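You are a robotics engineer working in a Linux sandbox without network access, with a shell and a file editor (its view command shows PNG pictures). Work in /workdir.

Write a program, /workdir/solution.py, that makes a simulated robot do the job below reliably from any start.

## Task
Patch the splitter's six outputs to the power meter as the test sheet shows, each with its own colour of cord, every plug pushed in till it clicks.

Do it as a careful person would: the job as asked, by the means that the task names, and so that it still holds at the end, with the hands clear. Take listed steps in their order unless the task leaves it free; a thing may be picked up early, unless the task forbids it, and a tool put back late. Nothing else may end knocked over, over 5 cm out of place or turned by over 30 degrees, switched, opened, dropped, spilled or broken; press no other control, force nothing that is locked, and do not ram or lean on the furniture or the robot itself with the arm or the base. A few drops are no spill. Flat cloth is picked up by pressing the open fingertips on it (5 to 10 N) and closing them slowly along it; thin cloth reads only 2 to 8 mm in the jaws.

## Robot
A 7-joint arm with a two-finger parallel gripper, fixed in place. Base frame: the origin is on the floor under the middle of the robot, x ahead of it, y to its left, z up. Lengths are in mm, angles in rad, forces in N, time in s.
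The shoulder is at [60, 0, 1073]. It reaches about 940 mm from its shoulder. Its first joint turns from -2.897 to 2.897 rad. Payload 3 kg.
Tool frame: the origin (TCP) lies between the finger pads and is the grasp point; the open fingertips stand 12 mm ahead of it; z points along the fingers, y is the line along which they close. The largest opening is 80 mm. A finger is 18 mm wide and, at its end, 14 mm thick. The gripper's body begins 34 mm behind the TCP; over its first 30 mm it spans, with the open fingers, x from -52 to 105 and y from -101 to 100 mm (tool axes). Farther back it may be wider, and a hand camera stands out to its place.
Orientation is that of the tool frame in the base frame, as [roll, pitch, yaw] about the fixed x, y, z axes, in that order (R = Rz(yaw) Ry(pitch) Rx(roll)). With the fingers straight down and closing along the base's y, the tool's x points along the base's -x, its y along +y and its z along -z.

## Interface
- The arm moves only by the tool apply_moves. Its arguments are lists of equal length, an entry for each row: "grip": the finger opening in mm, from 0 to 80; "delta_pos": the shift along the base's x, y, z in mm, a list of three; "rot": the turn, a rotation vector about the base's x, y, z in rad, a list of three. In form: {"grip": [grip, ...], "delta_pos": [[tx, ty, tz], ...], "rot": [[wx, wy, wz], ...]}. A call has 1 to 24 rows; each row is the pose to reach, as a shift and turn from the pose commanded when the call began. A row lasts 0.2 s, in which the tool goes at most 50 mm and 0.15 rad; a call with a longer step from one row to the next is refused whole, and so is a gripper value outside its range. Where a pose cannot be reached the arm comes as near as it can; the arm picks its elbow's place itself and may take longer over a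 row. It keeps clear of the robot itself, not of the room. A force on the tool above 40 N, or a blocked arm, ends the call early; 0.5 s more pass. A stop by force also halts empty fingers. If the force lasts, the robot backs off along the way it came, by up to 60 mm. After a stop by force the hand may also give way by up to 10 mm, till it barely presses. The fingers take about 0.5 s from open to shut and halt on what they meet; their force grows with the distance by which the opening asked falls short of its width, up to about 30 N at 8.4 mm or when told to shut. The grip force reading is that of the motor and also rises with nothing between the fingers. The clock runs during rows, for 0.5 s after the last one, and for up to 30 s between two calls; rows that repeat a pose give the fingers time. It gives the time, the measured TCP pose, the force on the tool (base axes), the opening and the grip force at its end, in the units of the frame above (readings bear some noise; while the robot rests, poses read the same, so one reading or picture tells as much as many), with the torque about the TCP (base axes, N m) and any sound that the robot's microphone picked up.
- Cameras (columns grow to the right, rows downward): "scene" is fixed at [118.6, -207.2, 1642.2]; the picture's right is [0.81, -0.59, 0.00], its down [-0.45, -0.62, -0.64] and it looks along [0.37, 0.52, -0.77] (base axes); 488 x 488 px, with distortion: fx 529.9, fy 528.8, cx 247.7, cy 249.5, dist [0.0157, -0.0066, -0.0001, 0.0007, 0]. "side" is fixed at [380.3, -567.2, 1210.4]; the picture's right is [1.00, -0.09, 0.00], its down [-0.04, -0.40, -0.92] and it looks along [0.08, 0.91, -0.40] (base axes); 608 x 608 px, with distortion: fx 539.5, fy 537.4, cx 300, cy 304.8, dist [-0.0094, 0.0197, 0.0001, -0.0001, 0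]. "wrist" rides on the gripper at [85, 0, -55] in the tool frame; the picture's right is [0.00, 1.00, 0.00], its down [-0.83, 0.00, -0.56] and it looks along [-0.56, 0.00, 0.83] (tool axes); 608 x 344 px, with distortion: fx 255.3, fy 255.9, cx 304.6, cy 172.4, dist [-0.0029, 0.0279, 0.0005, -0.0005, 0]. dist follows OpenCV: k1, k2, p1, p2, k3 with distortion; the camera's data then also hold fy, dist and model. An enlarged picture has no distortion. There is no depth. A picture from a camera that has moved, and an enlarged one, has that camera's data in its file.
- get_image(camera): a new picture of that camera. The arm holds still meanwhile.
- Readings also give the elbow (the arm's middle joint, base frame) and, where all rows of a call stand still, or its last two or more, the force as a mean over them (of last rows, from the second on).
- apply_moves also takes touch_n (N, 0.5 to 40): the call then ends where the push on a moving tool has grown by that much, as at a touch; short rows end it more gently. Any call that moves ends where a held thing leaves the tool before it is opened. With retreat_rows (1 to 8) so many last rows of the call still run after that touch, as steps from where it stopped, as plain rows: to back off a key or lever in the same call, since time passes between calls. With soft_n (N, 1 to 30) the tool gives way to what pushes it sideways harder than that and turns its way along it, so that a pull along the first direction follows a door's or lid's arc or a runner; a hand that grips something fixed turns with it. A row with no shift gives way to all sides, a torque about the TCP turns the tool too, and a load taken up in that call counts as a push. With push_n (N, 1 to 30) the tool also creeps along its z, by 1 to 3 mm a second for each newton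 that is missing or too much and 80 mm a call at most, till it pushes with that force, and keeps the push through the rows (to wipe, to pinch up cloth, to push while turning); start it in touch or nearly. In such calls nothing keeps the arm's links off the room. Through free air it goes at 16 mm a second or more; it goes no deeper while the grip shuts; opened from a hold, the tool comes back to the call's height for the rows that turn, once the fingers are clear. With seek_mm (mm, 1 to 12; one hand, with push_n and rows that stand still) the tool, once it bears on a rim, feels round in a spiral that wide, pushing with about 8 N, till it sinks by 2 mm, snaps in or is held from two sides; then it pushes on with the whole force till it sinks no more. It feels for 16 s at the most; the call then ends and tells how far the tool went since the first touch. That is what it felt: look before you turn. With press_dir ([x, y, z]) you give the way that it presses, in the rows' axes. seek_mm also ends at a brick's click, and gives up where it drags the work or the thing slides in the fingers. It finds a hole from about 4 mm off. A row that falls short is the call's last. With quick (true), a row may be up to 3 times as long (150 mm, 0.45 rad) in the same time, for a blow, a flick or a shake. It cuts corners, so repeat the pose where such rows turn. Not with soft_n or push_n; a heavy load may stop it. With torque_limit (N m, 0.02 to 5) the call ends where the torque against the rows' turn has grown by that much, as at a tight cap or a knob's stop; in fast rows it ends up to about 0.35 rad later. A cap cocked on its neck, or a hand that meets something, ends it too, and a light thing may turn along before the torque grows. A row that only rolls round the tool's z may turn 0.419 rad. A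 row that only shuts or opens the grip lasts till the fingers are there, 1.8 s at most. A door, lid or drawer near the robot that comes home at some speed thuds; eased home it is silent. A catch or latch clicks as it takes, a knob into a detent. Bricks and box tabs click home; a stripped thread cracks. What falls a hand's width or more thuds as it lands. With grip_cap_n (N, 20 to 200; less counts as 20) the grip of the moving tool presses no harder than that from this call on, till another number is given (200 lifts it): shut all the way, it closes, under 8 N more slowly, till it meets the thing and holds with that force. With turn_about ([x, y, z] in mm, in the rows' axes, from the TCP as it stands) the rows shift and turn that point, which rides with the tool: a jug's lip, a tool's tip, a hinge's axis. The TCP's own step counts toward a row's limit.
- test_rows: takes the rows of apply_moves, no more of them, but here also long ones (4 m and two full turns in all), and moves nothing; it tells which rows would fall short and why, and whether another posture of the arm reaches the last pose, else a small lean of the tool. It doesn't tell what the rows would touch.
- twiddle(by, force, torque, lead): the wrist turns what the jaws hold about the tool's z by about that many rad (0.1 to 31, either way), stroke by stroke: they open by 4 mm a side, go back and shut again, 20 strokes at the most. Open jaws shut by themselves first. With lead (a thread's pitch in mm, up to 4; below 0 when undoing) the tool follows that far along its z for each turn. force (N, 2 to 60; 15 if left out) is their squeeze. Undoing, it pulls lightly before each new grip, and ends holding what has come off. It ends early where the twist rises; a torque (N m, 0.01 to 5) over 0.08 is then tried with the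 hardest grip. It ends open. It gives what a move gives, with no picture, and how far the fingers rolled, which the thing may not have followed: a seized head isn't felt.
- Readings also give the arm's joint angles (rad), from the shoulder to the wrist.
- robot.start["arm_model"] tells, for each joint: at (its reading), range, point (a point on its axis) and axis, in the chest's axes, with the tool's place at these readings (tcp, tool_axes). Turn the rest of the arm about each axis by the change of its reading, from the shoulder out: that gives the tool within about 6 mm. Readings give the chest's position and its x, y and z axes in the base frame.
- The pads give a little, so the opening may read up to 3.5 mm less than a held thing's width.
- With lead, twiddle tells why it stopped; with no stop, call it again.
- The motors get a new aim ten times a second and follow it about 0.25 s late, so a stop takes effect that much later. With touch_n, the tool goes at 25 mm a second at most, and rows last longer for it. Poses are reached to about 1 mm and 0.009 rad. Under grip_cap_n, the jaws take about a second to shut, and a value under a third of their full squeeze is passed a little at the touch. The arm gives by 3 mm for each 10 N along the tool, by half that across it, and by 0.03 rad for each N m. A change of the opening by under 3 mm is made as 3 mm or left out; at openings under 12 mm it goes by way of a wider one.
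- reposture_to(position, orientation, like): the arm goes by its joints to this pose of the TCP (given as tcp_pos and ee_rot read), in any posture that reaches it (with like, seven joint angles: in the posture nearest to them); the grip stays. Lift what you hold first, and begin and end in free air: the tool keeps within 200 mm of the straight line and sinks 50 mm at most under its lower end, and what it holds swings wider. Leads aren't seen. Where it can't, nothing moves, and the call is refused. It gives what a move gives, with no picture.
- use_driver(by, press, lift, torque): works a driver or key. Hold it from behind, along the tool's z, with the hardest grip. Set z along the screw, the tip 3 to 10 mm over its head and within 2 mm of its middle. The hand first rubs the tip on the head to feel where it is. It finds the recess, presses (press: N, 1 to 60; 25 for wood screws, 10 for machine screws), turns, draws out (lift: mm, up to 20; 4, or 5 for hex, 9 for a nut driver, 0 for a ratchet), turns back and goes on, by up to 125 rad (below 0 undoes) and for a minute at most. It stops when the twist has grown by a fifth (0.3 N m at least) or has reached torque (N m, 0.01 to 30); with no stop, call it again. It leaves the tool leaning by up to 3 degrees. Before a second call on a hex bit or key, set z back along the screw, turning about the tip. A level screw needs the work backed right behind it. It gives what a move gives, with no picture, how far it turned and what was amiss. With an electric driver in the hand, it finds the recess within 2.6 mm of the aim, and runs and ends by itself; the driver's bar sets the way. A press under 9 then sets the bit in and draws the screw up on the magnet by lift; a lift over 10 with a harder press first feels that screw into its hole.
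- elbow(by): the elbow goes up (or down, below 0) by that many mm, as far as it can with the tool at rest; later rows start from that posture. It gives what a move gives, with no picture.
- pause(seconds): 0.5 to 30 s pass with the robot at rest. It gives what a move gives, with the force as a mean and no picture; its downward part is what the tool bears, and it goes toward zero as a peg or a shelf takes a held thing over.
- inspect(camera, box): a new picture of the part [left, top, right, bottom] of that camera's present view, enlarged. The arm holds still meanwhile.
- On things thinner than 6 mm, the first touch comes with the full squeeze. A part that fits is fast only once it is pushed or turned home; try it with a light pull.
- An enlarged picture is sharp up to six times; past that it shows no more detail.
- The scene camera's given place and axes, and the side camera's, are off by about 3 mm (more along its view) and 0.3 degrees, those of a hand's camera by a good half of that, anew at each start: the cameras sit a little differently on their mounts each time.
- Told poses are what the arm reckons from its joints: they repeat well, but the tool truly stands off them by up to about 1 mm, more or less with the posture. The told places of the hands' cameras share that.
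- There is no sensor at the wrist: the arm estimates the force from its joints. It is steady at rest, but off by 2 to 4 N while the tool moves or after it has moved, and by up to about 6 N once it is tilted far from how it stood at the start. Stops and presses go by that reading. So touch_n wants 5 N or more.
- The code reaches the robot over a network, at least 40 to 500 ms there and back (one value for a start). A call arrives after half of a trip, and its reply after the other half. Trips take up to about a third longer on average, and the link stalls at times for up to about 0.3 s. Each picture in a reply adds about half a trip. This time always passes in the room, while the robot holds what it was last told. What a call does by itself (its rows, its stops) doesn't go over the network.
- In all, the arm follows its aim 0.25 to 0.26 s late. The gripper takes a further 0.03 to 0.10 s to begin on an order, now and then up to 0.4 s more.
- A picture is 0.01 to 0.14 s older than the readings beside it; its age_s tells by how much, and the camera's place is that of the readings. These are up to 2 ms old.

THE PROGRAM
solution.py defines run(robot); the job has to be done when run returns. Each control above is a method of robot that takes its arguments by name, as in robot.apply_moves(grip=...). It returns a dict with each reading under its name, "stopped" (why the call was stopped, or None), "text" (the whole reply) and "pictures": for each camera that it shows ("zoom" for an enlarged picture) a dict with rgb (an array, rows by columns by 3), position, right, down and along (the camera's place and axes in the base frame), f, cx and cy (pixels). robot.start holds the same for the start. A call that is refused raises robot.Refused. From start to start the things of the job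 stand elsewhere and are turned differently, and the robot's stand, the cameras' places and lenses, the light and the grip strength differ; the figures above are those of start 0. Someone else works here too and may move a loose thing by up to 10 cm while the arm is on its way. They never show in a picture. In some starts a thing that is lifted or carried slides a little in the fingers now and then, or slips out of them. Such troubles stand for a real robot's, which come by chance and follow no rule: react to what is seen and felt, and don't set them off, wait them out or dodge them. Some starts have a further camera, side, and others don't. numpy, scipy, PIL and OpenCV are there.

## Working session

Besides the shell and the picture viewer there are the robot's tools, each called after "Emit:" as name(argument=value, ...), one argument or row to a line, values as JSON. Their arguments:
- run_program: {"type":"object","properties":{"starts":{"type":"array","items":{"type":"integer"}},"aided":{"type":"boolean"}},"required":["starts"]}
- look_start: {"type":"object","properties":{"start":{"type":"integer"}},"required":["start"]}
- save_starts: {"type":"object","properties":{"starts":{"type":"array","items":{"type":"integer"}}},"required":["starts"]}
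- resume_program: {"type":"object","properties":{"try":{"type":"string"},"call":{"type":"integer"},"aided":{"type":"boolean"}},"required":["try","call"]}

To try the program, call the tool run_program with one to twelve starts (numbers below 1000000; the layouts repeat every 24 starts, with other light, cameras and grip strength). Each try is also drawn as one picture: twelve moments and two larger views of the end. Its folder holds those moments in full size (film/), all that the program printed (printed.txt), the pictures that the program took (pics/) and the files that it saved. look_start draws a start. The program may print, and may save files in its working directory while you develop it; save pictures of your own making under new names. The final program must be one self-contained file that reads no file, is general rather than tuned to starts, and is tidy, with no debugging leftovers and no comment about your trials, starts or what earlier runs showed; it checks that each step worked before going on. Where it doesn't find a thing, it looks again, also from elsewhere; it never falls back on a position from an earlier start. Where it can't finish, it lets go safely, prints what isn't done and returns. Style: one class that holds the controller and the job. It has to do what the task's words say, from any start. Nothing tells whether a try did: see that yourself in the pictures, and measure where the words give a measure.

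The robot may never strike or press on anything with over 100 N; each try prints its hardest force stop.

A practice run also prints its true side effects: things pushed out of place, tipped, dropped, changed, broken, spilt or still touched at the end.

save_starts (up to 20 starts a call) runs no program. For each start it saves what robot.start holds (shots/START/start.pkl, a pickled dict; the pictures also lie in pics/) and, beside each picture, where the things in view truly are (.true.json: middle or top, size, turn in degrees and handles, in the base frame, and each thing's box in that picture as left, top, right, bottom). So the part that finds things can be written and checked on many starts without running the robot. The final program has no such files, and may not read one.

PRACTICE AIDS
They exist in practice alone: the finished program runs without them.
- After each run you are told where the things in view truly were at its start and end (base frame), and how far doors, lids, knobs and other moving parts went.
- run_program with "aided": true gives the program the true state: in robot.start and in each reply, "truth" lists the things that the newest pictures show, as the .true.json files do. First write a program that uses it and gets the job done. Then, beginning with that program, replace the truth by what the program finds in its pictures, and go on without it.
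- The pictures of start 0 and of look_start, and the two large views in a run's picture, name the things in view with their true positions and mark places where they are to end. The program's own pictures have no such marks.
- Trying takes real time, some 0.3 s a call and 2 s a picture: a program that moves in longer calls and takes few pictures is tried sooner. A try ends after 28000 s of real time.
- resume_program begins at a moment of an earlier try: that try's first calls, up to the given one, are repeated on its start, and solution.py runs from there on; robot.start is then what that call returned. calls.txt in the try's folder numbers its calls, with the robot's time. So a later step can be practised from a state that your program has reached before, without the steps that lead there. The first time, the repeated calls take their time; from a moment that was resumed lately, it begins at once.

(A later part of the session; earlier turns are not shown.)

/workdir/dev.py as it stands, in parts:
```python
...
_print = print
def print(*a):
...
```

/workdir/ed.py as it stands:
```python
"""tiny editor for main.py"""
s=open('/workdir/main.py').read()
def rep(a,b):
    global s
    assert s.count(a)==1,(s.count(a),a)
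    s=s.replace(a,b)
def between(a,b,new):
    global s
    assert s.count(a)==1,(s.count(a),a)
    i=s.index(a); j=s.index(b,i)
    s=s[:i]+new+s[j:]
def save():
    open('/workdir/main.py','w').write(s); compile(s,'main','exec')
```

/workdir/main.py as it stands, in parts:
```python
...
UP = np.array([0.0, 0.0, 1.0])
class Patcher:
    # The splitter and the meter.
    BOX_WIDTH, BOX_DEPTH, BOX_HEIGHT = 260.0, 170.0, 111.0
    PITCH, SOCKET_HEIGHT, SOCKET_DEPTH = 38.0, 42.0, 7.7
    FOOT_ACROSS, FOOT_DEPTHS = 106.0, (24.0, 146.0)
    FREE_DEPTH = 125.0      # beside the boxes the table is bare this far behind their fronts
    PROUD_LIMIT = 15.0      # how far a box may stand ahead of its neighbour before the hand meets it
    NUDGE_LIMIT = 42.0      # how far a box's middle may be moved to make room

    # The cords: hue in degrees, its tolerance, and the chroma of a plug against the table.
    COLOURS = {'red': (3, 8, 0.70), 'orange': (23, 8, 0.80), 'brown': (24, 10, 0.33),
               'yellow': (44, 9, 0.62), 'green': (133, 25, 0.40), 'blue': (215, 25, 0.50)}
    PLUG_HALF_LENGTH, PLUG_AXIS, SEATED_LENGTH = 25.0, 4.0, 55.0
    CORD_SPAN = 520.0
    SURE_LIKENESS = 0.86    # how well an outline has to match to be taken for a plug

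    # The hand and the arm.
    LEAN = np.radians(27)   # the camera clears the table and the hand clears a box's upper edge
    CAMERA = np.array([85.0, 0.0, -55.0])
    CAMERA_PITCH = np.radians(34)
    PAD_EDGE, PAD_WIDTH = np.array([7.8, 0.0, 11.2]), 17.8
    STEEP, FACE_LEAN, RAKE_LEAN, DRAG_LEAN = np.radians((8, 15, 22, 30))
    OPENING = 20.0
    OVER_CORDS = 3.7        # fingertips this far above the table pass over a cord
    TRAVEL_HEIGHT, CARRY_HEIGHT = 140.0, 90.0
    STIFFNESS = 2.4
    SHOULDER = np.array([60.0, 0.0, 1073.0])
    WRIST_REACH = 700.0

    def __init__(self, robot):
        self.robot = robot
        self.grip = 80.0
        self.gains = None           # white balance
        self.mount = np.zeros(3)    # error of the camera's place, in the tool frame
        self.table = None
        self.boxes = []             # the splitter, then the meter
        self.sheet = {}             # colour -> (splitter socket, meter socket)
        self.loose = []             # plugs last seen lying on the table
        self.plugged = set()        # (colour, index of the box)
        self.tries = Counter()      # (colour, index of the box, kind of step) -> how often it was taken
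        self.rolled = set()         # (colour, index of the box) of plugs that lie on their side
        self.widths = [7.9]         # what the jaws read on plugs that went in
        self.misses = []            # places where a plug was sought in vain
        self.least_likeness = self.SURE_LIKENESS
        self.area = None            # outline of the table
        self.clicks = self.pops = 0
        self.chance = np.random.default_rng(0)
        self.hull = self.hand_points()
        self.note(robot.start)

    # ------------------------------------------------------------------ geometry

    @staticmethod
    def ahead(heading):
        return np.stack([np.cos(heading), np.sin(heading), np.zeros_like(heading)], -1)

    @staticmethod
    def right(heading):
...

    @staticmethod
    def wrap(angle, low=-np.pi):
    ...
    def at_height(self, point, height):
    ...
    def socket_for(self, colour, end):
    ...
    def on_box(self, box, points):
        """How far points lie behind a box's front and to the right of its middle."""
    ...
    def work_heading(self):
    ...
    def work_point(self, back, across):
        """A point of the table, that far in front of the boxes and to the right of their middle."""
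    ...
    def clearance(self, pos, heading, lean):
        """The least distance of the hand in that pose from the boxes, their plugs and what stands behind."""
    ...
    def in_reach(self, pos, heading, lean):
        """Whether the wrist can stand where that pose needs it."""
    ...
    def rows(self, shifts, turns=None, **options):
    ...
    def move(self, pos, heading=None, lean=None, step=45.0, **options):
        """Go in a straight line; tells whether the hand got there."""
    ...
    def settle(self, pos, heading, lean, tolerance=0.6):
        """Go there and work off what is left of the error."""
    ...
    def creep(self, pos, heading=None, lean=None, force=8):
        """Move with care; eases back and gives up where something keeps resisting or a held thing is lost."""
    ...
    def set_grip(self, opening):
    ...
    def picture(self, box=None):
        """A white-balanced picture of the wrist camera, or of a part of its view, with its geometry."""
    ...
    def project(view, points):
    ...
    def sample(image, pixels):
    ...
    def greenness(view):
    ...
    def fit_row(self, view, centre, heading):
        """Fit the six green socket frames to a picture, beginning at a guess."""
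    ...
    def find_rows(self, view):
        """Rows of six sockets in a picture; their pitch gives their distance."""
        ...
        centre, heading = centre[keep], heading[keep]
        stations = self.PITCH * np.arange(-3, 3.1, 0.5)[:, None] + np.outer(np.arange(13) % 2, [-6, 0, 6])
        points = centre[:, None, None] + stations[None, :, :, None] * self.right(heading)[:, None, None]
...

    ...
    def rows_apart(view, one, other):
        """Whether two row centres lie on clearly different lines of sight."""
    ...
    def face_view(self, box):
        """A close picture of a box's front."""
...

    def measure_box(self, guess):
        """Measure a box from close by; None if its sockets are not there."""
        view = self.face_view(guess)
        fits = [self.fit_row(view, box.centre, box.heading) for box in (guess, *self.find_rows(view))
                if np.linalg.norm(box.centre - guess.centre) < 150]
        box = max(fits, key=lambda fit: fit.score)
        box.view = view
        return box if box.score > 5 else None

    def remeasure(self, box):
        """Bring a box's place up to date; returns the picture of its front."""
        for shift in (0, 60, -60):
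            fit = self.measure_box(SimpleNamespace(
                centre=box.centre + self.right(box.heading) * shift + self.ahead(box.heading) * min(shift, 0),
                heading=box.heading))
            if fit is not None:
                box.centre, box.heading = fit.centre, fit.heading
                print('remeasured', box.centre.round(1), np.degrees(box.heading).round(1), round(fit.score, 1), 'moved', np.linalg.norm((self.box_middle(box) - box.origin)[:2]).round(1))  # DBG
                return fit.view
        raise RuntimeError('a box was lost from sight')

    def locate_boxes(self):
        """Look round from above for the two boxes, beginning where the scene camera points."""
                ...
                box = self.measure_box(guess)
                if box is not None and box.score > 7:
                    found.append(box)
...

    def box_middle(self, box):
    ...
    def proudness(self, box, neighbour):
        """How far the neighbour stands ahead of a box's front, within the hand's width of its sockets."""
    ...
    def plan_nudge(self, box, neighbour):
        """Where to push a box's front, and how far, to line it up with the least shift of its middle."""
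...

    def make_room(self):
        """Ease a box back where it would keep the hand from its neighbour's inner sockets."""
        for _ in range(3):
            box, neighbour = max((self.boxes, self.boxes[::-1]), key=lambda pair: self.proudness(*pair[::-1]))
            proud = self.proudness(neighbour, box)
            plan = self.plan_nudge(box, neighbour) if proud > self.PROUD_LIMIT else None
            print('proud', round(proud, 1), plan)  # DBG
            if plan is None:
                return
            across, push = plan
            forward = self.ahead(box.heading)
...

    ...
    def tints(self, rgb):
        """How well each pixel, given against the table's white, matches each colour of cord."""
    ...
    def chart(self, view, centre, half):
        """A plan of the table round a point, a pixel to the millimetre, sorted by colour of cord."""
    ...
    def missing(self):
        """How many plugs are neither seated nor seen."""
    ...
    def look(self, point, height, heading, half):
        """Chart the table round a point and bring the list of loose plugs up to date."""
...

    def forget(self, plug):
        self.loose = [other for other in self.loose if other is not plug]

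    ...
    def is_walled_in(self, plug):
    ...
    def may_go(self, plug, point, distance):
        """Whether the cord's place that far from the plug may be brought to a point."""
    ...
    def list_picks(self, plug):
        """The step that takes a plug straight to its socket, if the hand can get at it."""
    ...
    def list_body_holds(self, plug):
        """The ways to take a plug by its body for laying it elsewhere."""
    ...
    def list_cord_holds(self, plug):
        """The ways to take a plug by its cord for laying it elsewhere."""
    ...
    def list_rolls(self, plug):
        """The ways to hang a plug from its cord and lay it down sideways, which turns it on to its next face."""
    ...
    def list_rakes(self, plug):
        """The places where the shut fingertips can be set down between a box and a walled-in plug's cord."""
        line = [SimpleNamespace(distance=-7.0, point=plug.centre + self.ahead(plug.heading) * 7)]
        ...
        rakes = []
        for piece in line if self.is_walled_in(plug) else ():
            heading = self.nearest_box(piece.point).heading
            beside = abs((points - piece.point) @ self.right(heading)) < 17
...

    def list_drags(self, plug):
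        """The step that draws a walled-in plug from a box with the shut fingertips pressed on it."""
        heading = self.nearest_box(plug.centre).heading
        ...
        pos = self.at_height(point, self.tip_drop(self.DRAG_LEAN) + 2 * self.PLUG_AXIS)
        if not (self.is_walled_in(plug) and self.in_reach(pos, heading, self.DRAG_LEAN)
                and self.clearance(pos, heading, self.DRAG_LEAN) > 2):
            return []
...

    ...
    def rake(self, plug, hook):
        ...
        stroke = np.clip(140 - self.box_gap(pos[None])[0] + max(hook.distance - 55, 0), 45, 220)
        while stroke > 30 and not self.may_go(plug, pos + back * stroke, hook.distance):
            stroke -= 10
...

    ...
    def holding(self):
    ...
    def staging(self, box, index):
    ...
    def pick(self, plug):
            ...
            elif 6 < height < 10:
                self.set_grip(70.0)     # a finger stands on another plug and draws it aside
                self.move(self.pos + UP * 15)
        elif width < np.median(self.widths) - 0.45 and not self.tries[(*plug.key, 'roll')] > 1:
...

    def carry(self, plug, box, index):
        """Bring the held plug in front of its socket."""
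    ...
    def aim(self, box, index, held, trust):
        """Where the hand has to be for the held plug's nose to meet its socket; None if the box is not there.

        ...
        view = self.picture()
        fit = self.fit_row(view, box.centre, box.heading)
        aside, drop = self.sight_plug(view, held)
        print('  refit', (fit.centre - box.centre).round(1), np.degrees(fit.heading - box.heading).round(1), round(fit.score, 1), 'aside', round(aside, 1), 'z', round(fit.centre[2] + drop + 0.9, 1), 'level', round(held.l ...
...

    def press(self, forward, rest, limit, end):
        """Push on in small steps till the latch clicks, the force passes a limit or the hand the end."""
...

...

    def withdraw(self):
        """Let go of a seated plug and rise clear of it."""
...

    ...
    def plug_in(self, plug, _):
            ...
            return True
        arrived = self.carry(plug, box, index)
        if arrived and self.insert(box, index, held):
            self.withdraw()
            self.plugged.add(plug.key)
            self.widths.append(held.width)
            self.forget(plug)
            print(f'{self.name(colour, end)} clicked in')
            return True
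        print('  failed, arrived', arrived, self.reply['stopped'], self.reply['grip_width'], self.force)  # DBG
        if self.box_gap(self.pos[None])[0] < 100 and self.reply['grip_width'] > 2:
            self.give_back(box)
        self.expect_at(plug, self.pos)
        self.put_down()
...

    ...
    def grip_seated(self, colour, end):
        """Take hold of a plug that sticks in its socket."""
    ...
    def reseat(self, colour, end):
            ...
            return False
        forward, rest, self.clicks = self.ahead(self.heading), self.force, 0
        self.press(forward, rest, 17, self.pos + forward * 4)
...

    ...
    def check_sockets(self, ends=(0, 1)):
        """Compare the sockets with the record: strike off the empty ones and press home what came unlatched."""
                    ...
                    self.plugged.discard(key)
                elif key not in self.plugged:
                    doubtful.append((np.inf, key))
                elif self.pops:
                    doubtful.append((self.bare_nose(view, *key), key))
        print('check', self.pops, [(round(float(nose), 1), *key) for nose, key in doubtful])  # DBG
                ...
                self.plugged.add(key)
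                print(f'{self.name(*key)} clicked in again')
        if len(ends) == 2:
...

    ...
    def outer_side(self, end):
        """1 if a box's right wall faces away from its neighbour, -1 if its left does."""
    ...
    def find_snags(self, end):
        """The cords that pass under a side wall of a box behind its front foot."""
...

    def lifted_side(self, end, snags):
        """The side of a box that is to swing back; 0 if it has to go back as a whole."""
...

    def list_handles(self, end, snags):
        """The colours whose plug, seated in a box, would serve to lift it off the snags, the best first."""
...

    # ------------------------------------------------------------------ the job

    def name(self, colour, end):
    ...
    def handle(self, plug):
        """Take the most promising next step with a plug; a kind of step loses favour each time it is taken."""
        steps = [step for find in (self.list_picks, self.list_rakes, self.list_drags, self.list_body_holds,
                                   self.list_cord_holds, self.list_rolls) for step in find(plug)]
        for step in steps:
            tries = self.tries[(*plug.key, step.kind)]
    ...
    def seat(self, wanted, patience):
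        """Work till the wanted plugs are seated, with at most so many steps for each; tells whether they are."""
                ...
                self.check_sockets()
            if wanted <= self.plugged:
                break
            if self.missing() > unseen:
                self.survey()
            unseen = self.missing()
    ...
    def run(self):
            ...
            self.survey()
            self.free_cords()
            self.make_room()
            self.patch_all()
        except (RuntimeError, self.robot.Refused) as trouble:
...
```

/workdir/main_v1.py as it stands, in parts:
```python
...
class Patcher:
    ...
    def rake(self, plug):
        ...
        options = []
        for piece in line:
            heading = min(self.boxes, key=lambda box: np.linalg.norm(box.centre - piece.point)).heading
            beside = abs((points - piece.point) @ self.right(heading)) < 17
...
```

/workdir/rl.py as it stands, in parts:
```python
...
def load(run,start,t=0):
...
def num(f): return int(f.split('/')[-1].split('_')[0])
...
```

```bash
cd /workdir; cat > seeks.py <<'EOF'
import sys
for r in sys.argv[1:]:
    L=[l.split() for l in open(f'runs/{r}/calls.txt') if l[0].isdigit()]
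    out=[]
    for i in range(3,len(L)):
        dt=[float(L[j][1])-float(L[j-1][1]) for j in range(i-3,i+1)]
        if L[i][2]=='apply_moves' and dt[3]>4 and all(0.9<d<1.9 for d in dt[:3]) and all(L[j][2]=='apply_moves' for j in range(i-4,i)): out.append((int(L[i][0]),float(L[i][1]),round(dt[3])))
    print(r,out)
EOF
python3 seeks.py 045_start4 044_start20 045_start2 044_start2 044_start14; sed -n 38,62p runs/045_start4/calls.txt | tr '\n' ';'
```

```text
045_start4 []
044_start20 []
045_start2 []
044_start2 []
044_start14 []
38 64.0 s apply_moves;39 65.0 s apply_moves;40 66.0 s apply_moves;41 67.6 s apply_moves;42 68.8 s apply_moves;43 70.0 s apply_moves;44 71.2 s apply_moves;45 72.5 s apply_moves;46 73.8 s apply_moves;47 74.8 s apply_moves;48 92.0 s apply_moves;49 93.1 s apply_moves;50 94.1 s apply_moves;51 95.7 s apply_moves;52 97.3 s apply_moves;53 98.7 s apply_moves;54 99.8 s apply_moves;55 101.5 s apply_moves;56 102.5 s apply_moves;57 103.6 s apply_moves;58 104.6 s apply_moves;59 105.8 s apply_moves;60 107.0 s apply_moves;61 108.0 s apply_moves;62 109.1 s apply_moves;
```

```bash
cd /workdir; sed -i "s/l.split() for l in open(f'runs\/{r}\/calls.txt') if l\[0\].isdigit()/[w for w in l.split() if w!='s'] for l in open(f'runs\/{r}\/calls.txt') if l[0].isdigit()/" seeks.py; python3 seeks.py 045_start4 044_start20 045_start2 044_start2 044_start14
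cat > e3.py <<'EOF'
def run(robot):
    P = Patcher(robot); P.grip = 0.0
    f, r = P.ahead(P.heading), P.right(P.heading); p0 = P.pos.copy(); out = []
    def rep(name):
        F = P.force
        out.append(f"{name} d{(P.pos - p0) @ f:.1f} F{-F @ f:.0f},{F @ r:.0f},{F[2]:.0f}" + (' SNAP' if P.clicks else ''))
        return P.clicks
    def plain():
        for _ in range(3):
            P.rows(np.outer([1, 2, 2], f))
            if rep('p'): return True
    def dither(amp=1.0):
        for _ in range(2):
            a = np.arange(1, 13) * np.pi / 3
            P.rows([f * min(2.0, 0.25 * (k + 1)) + amp * (r * np.sin(x) + UP * (np.sin(x / 2))) for k, x in enumerate(a)])
            if rep('w'): return True
    def rock(amp=0.03):
        for axis in (UP, r):
            P.rows([f * min(2.0, 0.25 * (k + 1)) for k in range(9)], [axis * amp * s for s in (.5, 1, .5, 0, -.5, -1, -.5, 0, 0)], turn_about=(f * 22 - UP * 10).tolist())
            if rep('r'): return True
    def jab(back=8, fwd=4):
        for _ in range(2):
            P.rows([-f * back, -f * back, -f * back, f * fwd, f * fwd, f * 0])
            if rep('j'): return True
    def soft():
        P.rows(np.zeros((10, 3)), push_n=16, soft_n=1, press_dir=f.tolist())
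        if rep('s'): return True
    rep('0'); P.rows(np.zeros((3, 3))); rep('00')
    for g in ORDER:
        if locals()[g](): break
    _print('; '.join(out))
ORDER = 'dither rock jab plain'.split()
EOF
python3 dev.py e3.py
```

```text
045_start4 [(48, 92.0, 17), (698, 1121.6, 17), (720, 1154.6, 6), (834, 1390.8, 17), (854, 1432.9, 17), (902, 1529.4, 17), (922, 1571.5, 17)]
044_start20 [(184, 321.1, 17), (359, 619.0, 17), (500, 826.4, 5), (551, 934.2, 17), (568, 971.8, 17)]
045_start2 [(632, 1245.4, 17)]
044_start2 [(188, 358.9, 4), (223, 421.8, 4), (231, 439.5, 4), (315, 612.7, 10), (365, 708.5, 4), (573, 1142.2, 4), (620, 1240.1, 5), (780, 1568.4, 8)]
044_start14 [(146, 261.8, 18)]
```

Emit:
resume_program(
  try="045_start4",
  call=46,
  aided=true,
)

```text
start 4: the program ran to its end; ended at 78 s after 2 calls; force stops 0; side effects: patch blue a is still touched; picture: runs/046_start4/film.png
truly, at the start (base frame, mm): blue patch cord middle [430.0, 370.0, 742.0]; blue plug middle [417.0, 668.0, 744.0], turned 2.0 degrees; blue plug middle [442.0, 72.0, 744.0], turned -178.0 degrees; orange patch cord middle [328.0, 275.0, 742.0]; orange plug middle [313.0, 573.0, 744.0], turned 3.0 degrees; orange plug middle [344.0, -23.0, 744.0], turned -177.0 degrees; green patch cord middle [559.0, 355.0, 742.0]; green plug middle [602.0, 650.0, 744.0], turned -8.0 degrees; green plug middle [514.0, 60.0, 744.0], turned 173.0 degrees; brown patch cord middle [401.0, 265.0, 742.0]; brown plug middle [360.0, 560.0, 744.0], turned 8.0 degrees; brown plug middle [441.0, -31.0, 744.0], turned -172.0 degrees; red patch cord middle [518.0, 209.0, 742.0]; red plug middle [480.0, 505.0, 744.0], turned 8.0 degrees; red plug middle [563.0, -86.0, 744.0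], turned -172.0 degrees; yellow patch cord middle [352.0, 395.0, 742.0]
truly, at the end (base frame, mm): blue patch cord middle [430.0, 345.0, 748.0]; blue plug middle [533.0, 539.0, 782.0], turned -86.0 degrees; blue plug middle [442.0, 63.0, 744.0], turned -177.0 degrees; orange patch cord middle [328.0, 275.0, 742.0]; orange plug middle [313.0, 573.0, 744.0], turned 3.0 degrees; orange plug middle [344.0, -23.0, 744.0], turned -177.0 degrees; green patch cord middle [559.0, 355.0, 742.0]; green plug middle [602.0, 650.0, 744.0], turned -8.0 degrees; green plug middle [514.0, 60.0, 744.0], turned 173.0 degrees; brown patch cord middle [400.0, 265.0, 742.0]; brown plug middle [360.0, 560.0, 744.0], turned 8.0 degrees; brown plug middle [441.0, -31.0, 744.0], turned -172.0 degrees; red patch cord middle [518.0, 209.0, 742.0]; red plug middle [480.0, 505.0, 744.0], turned 8.0 degrees; red plug middle [563.0, -86.0, 744.0], turned -172.0 degrees; yellow patch cord middle [352.0, 395.0, 742.0]
0 d0.0 F13,4,-1; 00 d0.0 F13,4,-1; w d3.4 F12,5,-0 SNAP
```

Emit:
resume_program(
  try="045_start2",
  call=630,
)

```text
start 2: the program ran to its end; ended at 1235 s after 3 calls; force stops 0; side effects: patch blue b is still touched; picture: runs/047_start2/film.png
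truly, at the start (base frame, mm): blue patch cord middle [622.0, 192.0, 742.0]; blue plug middle [666.0, 487.0, 744.0], turned -8.0 degrees; blue plug middle [579.0, -104.0, 744.0], turned 172.0 degrees; orange patch cord middle [442.0, 110.0, 742.0]; orange plug middle [443.0, 408.0, 744.0], turned 0.0 degrees; orange plug middle [442.0, -188.0, 744.0], turned 180.0 degrees; green patch cord middle [630.0, 170.0, 742.0]; green plug middle [619.0, 465.0, 744.0], turned 1.0 degrees; green plug middle [635.0, -126.0, 744.0], turned -178.0 degrees; brown patch cord middle [539.0, 182.0, 742.0]; brown plug middle [561.0, 479.0, 744.0], turned -4.0 degrees; brown plug middle [517.0, -115.0, 744.0], turned 176.0 degrees; red patch cord middle [696.0, 57.0, 742.0]; red plug middle [660.0, 353.0, 744.0], turned 6.0 degrees; red plug middle [735.0, -239.0, 744.0], turned -173.0 degrees; yellow patch cord middle [470.0, 72.0, 742.0]
truly, at the end (base frame, mm): blue patch cord middle [570.0, 133.0, 757.0]; blue plug middle [675.0, 341.0, 782.0], turned -84.0 degrees; blue plug middle [697.0, -57.0, 783.0], turned -86.0 degrees; orange patch cord middle [554.0, 133.0, 757.0]; orange plug middle [679.0, 303.0, 782.0], turned -84.0 degrees; orange plug middle [691.0, 19.0, 782.0], turned -86.0 degrees; green patch cord middle [574.0, 56.0, 753.0]; green plug middle [683.0, 265.0, 782.0], turned -83.0 degrees; green plug middle [702.0, -133.0, 782.0], turned -86.0 degrees; brown patch cord middle [556.0, 116.0, 754.0]; brown plug middle [687.0, 227.0, 782.0], turned -84.0 degrees; brown plug middle [693.0, -19.0, 782.0], turned -86.0 degrees; red patch cord middle [570.0, 4.0, 754.0]; red plug middle [691.0, 189.0, 782.0], turned -84.0 degrees; red plug middle [704.0, -171.0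, 782.0], turned -86.0 degrees; yellow patch cord middle [553.0, 21.0, 755.0]
0 d0.0 F13,1,1; 00 d0.0 F13,1,1; w d2.8 F12,1,0; w d4.6 F10,1,-0 SNAP
```

Emit:
resume_program(
  try="044_start20",
  call=187,
)

```text
start 20: the program ran to its end; ended at 337 s after 5 calls; force stops 0; side effects: patch meter is still touched; patch yellow b is still touched; picture: runs/048_start20/film.png
truly, at the start (base frame, mm): blue patch cord middle [422.0, 450.0, 742.0]; blue plug middle [221.0, 671.0, 744.0], turned 43.0 degrees; blue plug middle [622.0, 229.0, 744.0], turned -138.0 degrees; orange patch cord middle [350.0, 404.0, 742.0]; orange plug middle [166.0, 636.0, 744.0], turned 39.0 degrees; orange plug middle [534.0, 176.0, 744.0], turned -135.0 degrees; green patch cord middle [497.0, 552.0, 742.0]; green plug middle [329.0, 798.0, 744.0], turned 34.0 degrees; green plug middle [667.0, 307.0, 747.0], turned -145.0 degrees; brown patch cord middle [439.0, 300.0, 742.0]; brown plug middle [195.0, 471.0, 744.0], turned 55.0 degrees; brown plug middle [684.0, 129.0, 744.0], turned -125.0 degrees; red patch cord middle [565.0, 386.0, 742.0]; red plug middle [329.0, 568.0, 744.0], turned 51.0 degrees; red plug middle [803.0, 207.0, 744.0], turned -127.0 degrees; yellow patch cord middle [338.0, 503.0, 742.0]
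truly, at the end (base frame, mm): blue patch cord middle [399.0, 426.0, 742.0]; blue plug middle [203.0, 647.0, 744.0], turned 37.0 degrees; blue plug middle [594.0, 203.0, 744.0], turned -142.0 degrees; orange patch cord middle [350.0, 404.0, 742.0]; orange plug middle [166.0, 636.0, 744.0], turned 39.0 degrees; orange plug middle [535.0, 175.0, 744.0], turned -134.0 degrees; green patch cord middle [479.0, 475.0, 748.0]; green plug middle [365.0, 739.0, 744.0], turned 26.0 degrees; green plug middle [677.0, 339.0, 782.0], turned -48.0 degrees; brown patch cord middle [439.0, 299.0, 742.0]; brown plug middle [195.0, 471.0, 744.0], turned 55.0 degrees; brown plug middle [684.0, 128.0, 744.0], turned -124.0 degrees; red patch cord middle [508.0, 337.0, 742.0]; red plug middle [303.0, 541.0, 744.0], turned 39.0 degrees; red plug middle [725.0, 170.0, 744.0], turned -91.0 degrees; yellow patch cord middle [406.0, 468.0, 750.0]
0 d0.0 F18,-1,-0; 00 d0.1 F17,-2,-0; w d2.6 F17,-2,-1; w d3.6 F19,-1,0; r d6.1 F19,1,-0; r d8.1 F18,2,-1 SNAP
```

Emit:
resume_program(
  try="044_start20",
  call=549,
)

```text
start 20: the program ran to its end; ended at 945 s after 10 calls; force stops 1, the hardest at 40 N; side effects: patch splitter is still touched; patch meter is still touched; picture: runs/049_start20/film.png
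truly, at the start (base frame, mm): blue patch cord middle [422.0, 450.0, 742.0]; blue plug middle [221.0, 671.0, 744.0], turned 43.0 degrees; blue plug middle [622.0, 229.0, 744.0], turned -138.0 degrees; orange patch cord middle [350.0, 404.0, 742.0]; orange plug middle [166.0, 636.0, 744.0], turned 39.0 degrees; orange plug middle [534.0, 176.0, 744.0], turned -135.0 degrees; green patch cord middle [497.0, 552.0, 742.0]; green plug middle [329.0, 798.0, 744.0], turned 34.0 degrees; green plug middle [667.0, 307.0, 747.0], turned -145.0 degrees; brown patch cord middle [439.0, 300.0, 742.0]; brown plug middle [195.0, 471.0, 744.0], turned 55.0 degrees; brown plug middle [684.0, 129.0, 744.0], turned -125.0 degrees; red patch cord middle [565.0, 386.0, 742.0]; red plug middle [329.0, 568.0, 744.0], turned 51.0 degrees; red plug middle [803.0, 207.0, 744.0], turned -127.0 degrees; yellow patch cord middle [338.0, 503.0, 742.0]
truly, at the end (base frame, mm): blue patch cord middle [390.0, 450.0, 748.0]; blue plug middle [191.0, 662.0, 744.0], turned 35.0 degrees; blue plug middle [619.0, 384.0, 782.0], turned -45.0 degrees; orange patch cord middle [336.0, 432.0, 748.0]; orange plug middle [166.0, 636.0, 744.0], turned 37.0 degrees; orange plug middle [564.0, 437.0, 782.0], turned -45.0 degrees; green patch cord middle [487.0, 474.0, 747.0]; green plug middle [368.0, 740.0, 744.0], turned 28.0 degrees; green plug middle [672.0, 329.0, 782.0], turned -45.0 degrees; brown patch cord middle [432.0, 292.0, 742.0]; brown plug middle [197.0, 473.0, 744.0], turned 52.0 degrees; brown plug middle [682.0, 130.0, 744.0], turned -123.0 degrees; red patch cord middle [512.0, 327.0, 749.0]; red plug middle [480.0, 553.0, 782.0], turned -39.0 degrees; red plug middle [731.0, 169.0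, 744.0], turned -98.0 degrees; yellow patch cord middle [404.0, 436.0, 749.0]
0 d0.0 F15,1,5; 00 d0.1 F15,1,5; w d1.3 F17,2,6; w d2.1 F22,2,8; r d5.0 F21,-1,11; r d7.1 F21,-0,12; j d9.2 F15,-1,11; j d10.2 F13,-3,11; p d10.2 F17,-3,12; p d10.2 F24,-2,13; p d10.7 F1,-1,2
```

```bash
cd /workdir; cp main.py main_v2.py; cat > /tmp/e.py <<'EOF'
from ed import *
# --- robust refit
between("        stations = self.PITCH * np.arange(-3, 3.1, 0.5)","    @staticmethod\n    def rows_apart",'''        score = self.score_rows(view, centre, heading)
        found = []
        for index in np.argsort(-score)[:12]:
            if score[index] > 3.5 and all(self.rows_apart(view, centre[index], box.centre) for box in found):
                found.append(self.fit_row(view, centre[index], heading[index]))
        return [box for box in found if box.score > 3]

    def score_rows(self, view, centres, headings):
        """How clearly six green spots stand out at each of these guesses."""
        stations = self.PITCH * np.arange(-3, 3.1, 0.5)[:, None] + np.outer(np.arange(13) % 2, [-6, 0, 6])
        points = centres[:, None, None] + stations[None, :, :, None] * self.right(headings)[:, None, None]
        level = self.sample(cv2.GaussianBlur(self.greenness(view), (0, 0), 1.2), self.project(view, points)).mean(2)
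        contrast = np.sqrt(np.maximum(level[:, 1::2] - np.maximum(level[:, :-1:2], level[:, 2::2]), 0))
        return contrast.mean(1) + np.sort(contrast, 1)[:, 1]

    def refit(self, view, box):
        """Fit a box's sockets anew, also where it has been shifted or turned."""
        across, depth, turn = (grid.ravel() for grid in np.meshgrid(
            np.arange(-60, 61, 5), np.arange(-42, 43, 6), np.radians(np.arange(-15, 16, 3))))
        centres = box.centre + np.outer(across, self.right(box.heading)) + np.outer(depth, self.ahead(box.heading))
        best = np.argsort(-self.score_rows(view, centres, box.heading + turn))[:3]
        guesses = [(box.centre, box.heading), *zip(centres[best], box.heading + turn[best])]
        return max((self.fit_row(view, *guess) for guess in guesses),
                   key=lambda fit: fit.score - 0.06 * np.linalg.norm(fit.centre - box.centre))

''')
between("    def measure_box(self, guess):","    def locate_boxes",'''    def measure_box(self, guess):
        """Measure a box that was seen from afar."""
        view = self.face_view(guess)
        fits = [self.fit_row(view, box.centre, box.heading) for box in (guess, *self.find_rows(view))
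                if np.linalg.norm(box.centre - guess.centre) < 150]
        return max(fits, key=lambda fit: fit.score)

    def remeasure(self, box):
        """Bring a box's place up to date; returns the picture of its front."""
        for shift in (0, 60, -60):
            guess = SimpleNamespace(heading=box.heading, centre=(
                box.centre + self.right(box.heading) * shift + self.ahead(box.heading) * min(shift, 0)))
            view = self.face_view(guess)
            fit = max(self.refit(view, box), *(self.refit(view, guess),) * bool(shift), *self.find_rows(view), key=lambda fit: (
                fit.score - 0.06 * np.linalg.norm(fit.centre - box.centre)))
            if fit.score > 4:
                box.centre, box.heading = fit.centre, fit.heading
                print('remeasured', box.centre.round(1), np.degrees(box.heading).round(1), round(fit.score, 1), 'moved', np.linalg.norm((self.box_middle(box) - box.origin)[:2]).round(1))  # DBG
                return view
        raise RuntimeError('a box was lost from sight')

''')
rep('''            fit = max(self.refit(view, box), *(self.refit(view, guess),) * bool(shift), *self.find_rows(view), key=lambda fit: (
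                fit.score - 0.06 * np.linalg.norm(fit.centre - box.centre)))
''','''            fit = self.refit(view, guess)
''')
rep("        for shift in (0, 60, -60):\n            guess = SimpleNamespace(heading=box.heading, centre=(\n                box.centre + self.right(box.heading) * shift + self.ahead(box.heading) * min(shift, 0)))",
    "        for across, depth in ((0, 0), (0, -40), (0, 40), (70, 0), (-70, 0)):\n            guess = SimpleNamespace(heading=box.heading, centre=(\n                box.centre + self.right(box.heading) * across + self.ahead(box.heading) * depth))")
rep("if box is not None and box.score > 7:","if box.score > 7:")
rep("        fit = self.fit_row(view, box.centre, box.heading)\n        aside, drop","        fit = self.refit(view, box)\n        aside, drop")
# --- make room whenever needed
between("    def make_room(self):","            print('proud'",'''    def make_room(self):
        """Ease a box back where it would keep the hand from its neighbour's inner sockets."""
        for _ in range(3):
            end = max((0, 1), key=lambda end: self.proudness(self.boxes[1 - end], self.boxes[end]))
            box, neighbour = self.boxes[end], self.boxes[1 - end]
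            proud = self.proudness(neighbour, box)
            if proud < self.PROUD_LIMIT or self.snags[end] or all((colour, 1 - end) in self.plugged for colour in self.sheet):
                return
            plan = self.plan_nudge(box, neighbour)
''')
rep("        self.misses = []  ","        self.snags = [[], []]       # for each box, the cords that are caught behind a front foot\n        self.misses = []  ")
rep("            if wanted <= self.plugged:\n                break\n            if self.missing() > unseen:","            if wanted <= self.plugged:\n                break\n            self.make_room()\n            if self.missing() > unseen:")
rep("            self.free_cords()\n            self.make_room()\n","            self.free_cords()\n")
# --- rakes
rep("        for piece in line if self.is_walled_in(plug) else ():\n","        for piece in line:\n")
rep("between a box and a walled-in plug's cord","between a box and a plug's cord")
rep('''        if not (self.is_walled_in(plug) and self.in_reach(pos, heading, self.DRAG_LEAN)
                and self.clearance(pos, heading, self.DRAG_LEAN) > 2):''','''        if not (self.in_reach(pos, heading, self.DRAG_LEAN) and self.clearance(pos, heading, self.DRAG_LEAN) > 2):''')
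rep("draws a walled-in plug from a box","draws a plug from a box")
rep("self.may_go(plug, pos + back * stroke, hook.distance)","self.may_go(plug, pos + back * stroke, min(hook.distance, 100))")
rep('''        steps = [step for find in (self.list_picks, self.list_rakes, self.list_drags, self.list_body_holds,
                                   self.list_cord_holds, self.list_rolls) for step in find(plug)]
''','''        steps = self.list_picks(plug) + self.list_body_holds(plug) + self.list_cord_holds(plug) + self.list_rolls(plug)
        if self.is_walled_in(plug):
            steps += self.list_rakes(plug) + self.list_drags(plug)
        if not steps:
            self.sight_far_cord(plug)
            steps = self.list_rakes(plug)
''')
rep("    def forget(self, plug):",'''    def sight_far_cord(self, plug):
        """Note the pieces of a plug's cord that show farther along the boxes' fronts."""
        across = (plug.centre - self.work_point(0, 0)) @ self.right(self.work_heading())
        plug.chart = self.look(self.work_point(90, across - np.copysign(330, across)), 280, self.work_heading(), 280)
        own = cv2.GaussianBlur(plug.chart.tints[plug.colour], (0, 0), 0.8) > 0.3
        points = plug.chart.origin + np.argwhere(own[None])[::15, ::-1]
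        plug.cord = [SimpleNamespace(point=point, distance=np.linalg.norm(point - plug.centre), found=True)
                     for point in points]
        plug.others = np.float32(plug.chart.wires & (cv2.dilate(np.uint8(own), np.ones((5, 5))) == 0))

    def forget(self, plug):''')
# --- spread with pressure
rep('''                self.set_grip(70.0)     # a finger stands on another plug and draws it aside
''','''                still = np.zeros((4, 3))    # a finger stands on another plug and draws it aside
                self.rows(still, push_n=4, press_dir=(-UP).tolist())
                self.grip = 76.0
                self.rows(still, push_n=4, press_dir=(-UP).tolist())
''')
# --- insertion
between("    def press(self, forward, rest, limit, end):","    def withdraw(self):",'''    def press(self, rest, end):
        """Push on in small steps till the latch clicks, the plug sticks or the hand is past the end."""
        forward = self.ahead(self.heading)
        for _ in range(10):
            if self.clicks or not self.holding():
                break
            self.rows(np.outer([1, 2, 2], forward))
            depth, force = (self.pos - end) @ forward, (rest - self.force) @ forward
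            print('     press', round(depth, 1), round(force, 1))  # DBG
            if force > (8 if depth < self.AT_MOUTH else 12.5) or depth > 1:
                break

    def wiggle(self, rest, rounds):
        """Push on while rocking the plug a little; a straight push may slide the box before the latch takes."""
        forward, right = self.ahead(self.heading), self.right(self.heading)
        phases = np.arange(1, 13)[:, None] * np.pi / 3
        for _ in range(rounds):
            if self.clicks or not self.holding() or (rest - self.force) @ forward > 23:
                break
            self.rows(np.minimum(phases / 4, 2) * forward + np.sin(phases) * right + np.sin(phases / 2) * UP,
                      0.025 * np.sin(phases / 2) * right, turn_about=(forward * 22 - UP * 10).tolist())
            print('     wiggle', self.clicks, round((rest - self.force) @ forward, 1))  # DBG

    def ease_off(self, rest):
        forward = self.ahead(self.heading)
        self.rows([forward * ((self.force - rest) @ forward) / self.STIFFNESS] * 2)

    def push_home(self, end, seek):
        """Push the held plug on till it clicks; with seek, feel round for the way where it is blocked."""
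        forward, rest = self.ahead(self.heading), self.force
        self.rows(np.outer([2, 4, 6, 7, 7], forward))
        self.press(rest, end)
        if seek and not self.clicks and (self.pos - end) @ forward < self.AT_MOUTH:
            self.ease_off(rest)
            self.rows(np.zeros((3, 3)), push_n=10, seek_mm=4, press_dir=forward.tolist())
            print('     seek', round((self.pos - end) @ forward, 1))  # DBG
        if (self.pos - end) @ forward > self.AT_MOUTH:
            self.wiggle(rest, 4)
        print('  insert', self.clicks, 'lateral', round((self.pos - end) @ self.right(self.heading), 1), 'z', round(self.pos[2] - end[2], 1))  # DBG
        self.ease_off(rest)

    def comes_out(self):
        """Draw the held plug gently back from its socket; tells whether the socket lets it go."""
        return self.move(self.pos - self.ahead(self.heading) * 12, step=1.2, touch_n=7) or not self.reply['stopped']

    def insert(self, box, index, held):
        """Push the held plug into its socket, with a fresh aim if it is blocked; tells whether it sticks there."""
        for trust, seek in ((1, False), (4, False), (4, True)):
            mouth = self.aim(box, index, held, trust)
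            if mouth is None:
                break
            forward = self.ahead(box.heading)
            self.move(mouth - forward * 14, box.heading, self.LEAN, step=12)
            if not self.settle(mouth - forward * 5, box.heading, self.LEAN, 0.5) or not self.holding():
                break
            self.push_home(mouth + forward * self.SOCKET_DEPTH, seek)
            if self.clicks or not self.comes_out():
                return True
            if not (self.holding() and self.creep(self.staging(box, index), box.heading)):
                break
        return False

''')
rep("    STIFFNESS = 2.4\n","    STIFFNESS = 2.4\n    AT_MOUTH = -5.8         # a plug that stops this short of its seat has not entered the socket\n")
rep('''        arrived = self.carry(plug, box, index)
        if arrived and self.insert(box, index, held):
            self.withdraw()
            self.plugged.add(plug.key)
            self.widths.append(held.width)
            self.forget(plug)
            print(f'{self.name(colour, end)} clicked in')
            return True
''','''        arrived, self.clicks = self.carry(plug, box, index), 0
        if arrived and self.insert(box, index, held):
            self.withdraw()
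            self.forget(plug)
            if self.clicks:
                self.plugged.add(plug.key)
                self.widths.append(held.width)
                print(f'{self.name(colour, end)} clicked in')
            else:
                self.check_sockets([end])
            return True
''')
between("        forward, rest, self.clicks = self.ahead(self.heading), self.force, 0","        else:\n            self.give_back",'''        rest, self.clicks, known = self.force, 0, (colour, end) in self.plugged
        self.press(rest, self.pos + self.ahead(self.heading) * 4)
        self.wiggle(rest, 1 if known else 3)
        self.ease_off(rest)
        if self.clicks or known or not self.comes_out():
            self.withdraw()
''')
rep('''                elif key not in self.plugged:
                    doubtful.append((np.inf, key))
''','''                elif key not in self.plugged:
                    self.tries[colour, end, 'reseat'] += 1
                    doubtful += [(np.inf, key)] * (self.tries[colour, end, 'reseat'] < 4)
''')
rep("print(f'{self.name(*key)} clicked in again')","print(f'{self.name(*key)} was pressed home')")
# --- lifting
between("    def lifted_side(self, end, snags):","    # ------------------------------------------------------------------ the job",'''    def list_handles(self, end):
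        """The colours whose plug, seated in a box, would serve to lift it off its snags, the best first."""
        box = self.boxes[end]
        best = 1.5 * self.PITCH * np.mean([snag.side for snag in self.snags[end]])
        colours = [colour for colour in self.sheet if (colour, end) in self.plugged or (
            all(snag.colour != colour for snag in self.snags[end]) and self.clearance(
                self.socket_for(colour, end) - self.ahead(box.heading) * 30 + UP * 14, box.heading, self.LEAN) > 10)]
        return sorted(colours, key=lambda colour: abs(self.on_box(box, self.socket_for(colour, end))[1] - best))

    def next_shift(self, end, pose):
        """How far a lifted box has yet to go back, and the side that is to swing (0 for none) to spare its middle."""
        shift = self.at_height(self.box_middle(pose), 0) - self.at_height(self.boxes[end].origin, 0)
        depth, side = max((self.on_box(pose, snag.point)[0], snag.side) for snag in self.snags[end])
        straight = np.linalg.norm(shift + self.ahead(pose.heading) * max(depth - 5, 0)) < self.LIFT_LIMIT
        return (min(depth + 6, self.LIFT_LIMIT + 1 - np.linalg.norm(shift)),
                0 if straight or side != self.outer_side(end) else side)

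    def lift_off(self, colour, end):
        """Raise a box's front by a seated plug and ease it back till its feet have passed over the snagged cords."""
        box = self.boxes[end]
        if not self.grip_seated(colour, end):
            return
        level, across = self.pos[2], self.on_box(box, self.socket_for(colour, end))[1]
        self.move(self.pos + self.ahead(box.heading) * 4 + UP * 17, step=2)
        pose = SimpleNamespace(centre=box.centre + self.ahead(box.heading) * 3 + UP * 12, heading=box.heading)
        for _ in range(24):
            pose = self.fit_row(self.picture(), pose.centre, pose.heading)
            way, side = self.next_shift(end, pose)
            print('  lift', pose.centre.round(1), np.degrees(pose.heading).round(1), round(pose.score, 1), 'need', round(max(self.on_box(pose, snag.point)[0] for snag in self.snags[end]), 1), 'spare', round(way, 1), side, self.pos.round(1), self.force)  # DBG
            if way < 1.5 or pose.score < 4 or self.pops or not self.holding():
                break
            arm = np.array([self.FOOT_ACROSS + side * across, side * (self.FOOT_DEPTHS[1] + 24)])
            turn = min(way, 8) / np.linalg.norm(arm)
            step = turn * (self.ahead(pose.heading) * arm[0] + self.right(pose.heading) * arm[1])
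            self.move(np.append((self.pos + step)[:2], level + 17), pose.heading + side * turn, step=2)
            pose.centre = pose.centre + step * 0.7
        self.move(np.append((self.pos - self.ahead(self.heading) * 5)[:2], level), step=2)
        self.withdraw()
        box.centre, box.heading = self.at_height(pose.centre, self.SOCKET_HEIGHT), pose.heading
        self.check_sockets([end])

    def free_cords(self):
        """Free the cords that are caught behind a front foot; their plugs are too thick to pass under a box."""
        self.snags = [self.find_snags(end) for end in (0, 1)]
        for end in (0, 1, 0, 1):
            for colour in self.list_handles(end) if self.snags[end] else ():
                print('handle by', colour, end, [(snag.colour, snag.side) for snag in self.snags[end]])  # DBG
                if self.seat({(colour, end)}, 4):
                    self.lift_off(colour, end)
                    self.snags[end] = self.find_snags(end)
                    break
        self.snags = [[], []]

''')
rep("    NUDGE_LIMIT = 42.0      # how far a box's middle may be moved to make room\n","    NUDGE_LIMIT = 42.0      # how far a box's middle may be moved to make room\n    LIFT_LIMIT = 44.0       # and how far to free a cord\n")
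save()
EOF
python3 /tmp/e.py && cat > /tmp/t.py <<'EOF'
from rl import *
import time
P=load('045',4,900)
for t in (1165,1445,1585):
    fs=[f for f in P.pics if abs(P.times.get(num(f),0)-t)<8]
    for f in fs[:2]:
        v=off.see(P,f); t0=time.time(); fit=P.refit(v,P.boxes[0]); print(f,P.boxes[0].centre,fit.centre.round(1),np.degrees(fit.heading).round(1),round(fit.score,1),round(time.time()-t0,1))
P=load('045',14,480)
for f in P.pics[-4:]:
    v=off.see(P,f); fit=P.refit(v,P.boxes[1]); print(f,fit.centre.round(1),np.degrees(fit.heading).round(1),round(fit.score,1))
EOF
python3 /tmp/t.py; grep lift runs/045_start14/log.txt | cut -c1-150
```

```text
runs/045_start4/pics/790_wrist.png [553.6 484.5 780.9] [560.  433.6 780.9] 13.1 21.8 0.3
runs/045_start4/pics/999_wrist.png [553.6 484.5 780.9] [577.3 430.6 780.3] 17.8 22.4 0.3
runs/045_start14/pics/310_wrist.png [ 256.1 -604.7  784.4] -96.0 20.7
runs/045_start14/pics/319_wrist.png [ 256.4 -604.   784.7] -96.2 15.5
runs/045_start14/pics/321_wrist.png [ 256.2 -603.9  784.8] -96.2 14.5
runs/045_start14/pics/323_wrist.png [ 256.5 -604.3  784.6] -96.3 15.6
  lift [ 229.2 -581.8  794.3] -85.3 24.0 need 49.4 spare 40.0 [ 245.7 -557.2  807.8] [ -0.3  -1.2 -13.4]
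  lift [ 231.2 -583.8  797.4] -85.8 24.3 need 48.4 spare 37.7 [ 247.9 -560.1  811.4] [-0.6 15.4 -7.6]
  lift [ 231.9 -592.1  795.2] -86.5 24.1 need 41.6 spare 29.5 [ 248.9 -568.2  809.5] [ 2.3 14.4 -6.5]
  lift [ 232.2 -600.1  795.2] -86.9 24.1 need 34.5 spare 21.6 [ 249.  -576.6  809.1] [ 2.3 12.8 -6.1]
  lift [ 232.3 -607.9  794.6] -87.2 23.9 need 27.5 spare 13.8 [ 249.6 -584.5  808.2] [ 1.8 13.3 -6.2]
  lift [ 233.  -615.6  795.5] -87.7 24.0 need 21.0 spare 6.1 [ 250.5 -592.7  809.6] [ 2.5 14.  -6. ]
  lift [ 232.4 -621.6  795.6] -87.8 23.9 need 15.2 spare 0.1 [ 250.  -598.6  809.3] [ 1.7 13.1 -6.4]
```

```bash
cd /workdir; CAP=1800 python3 dev.py
```

```text
(no output)
```

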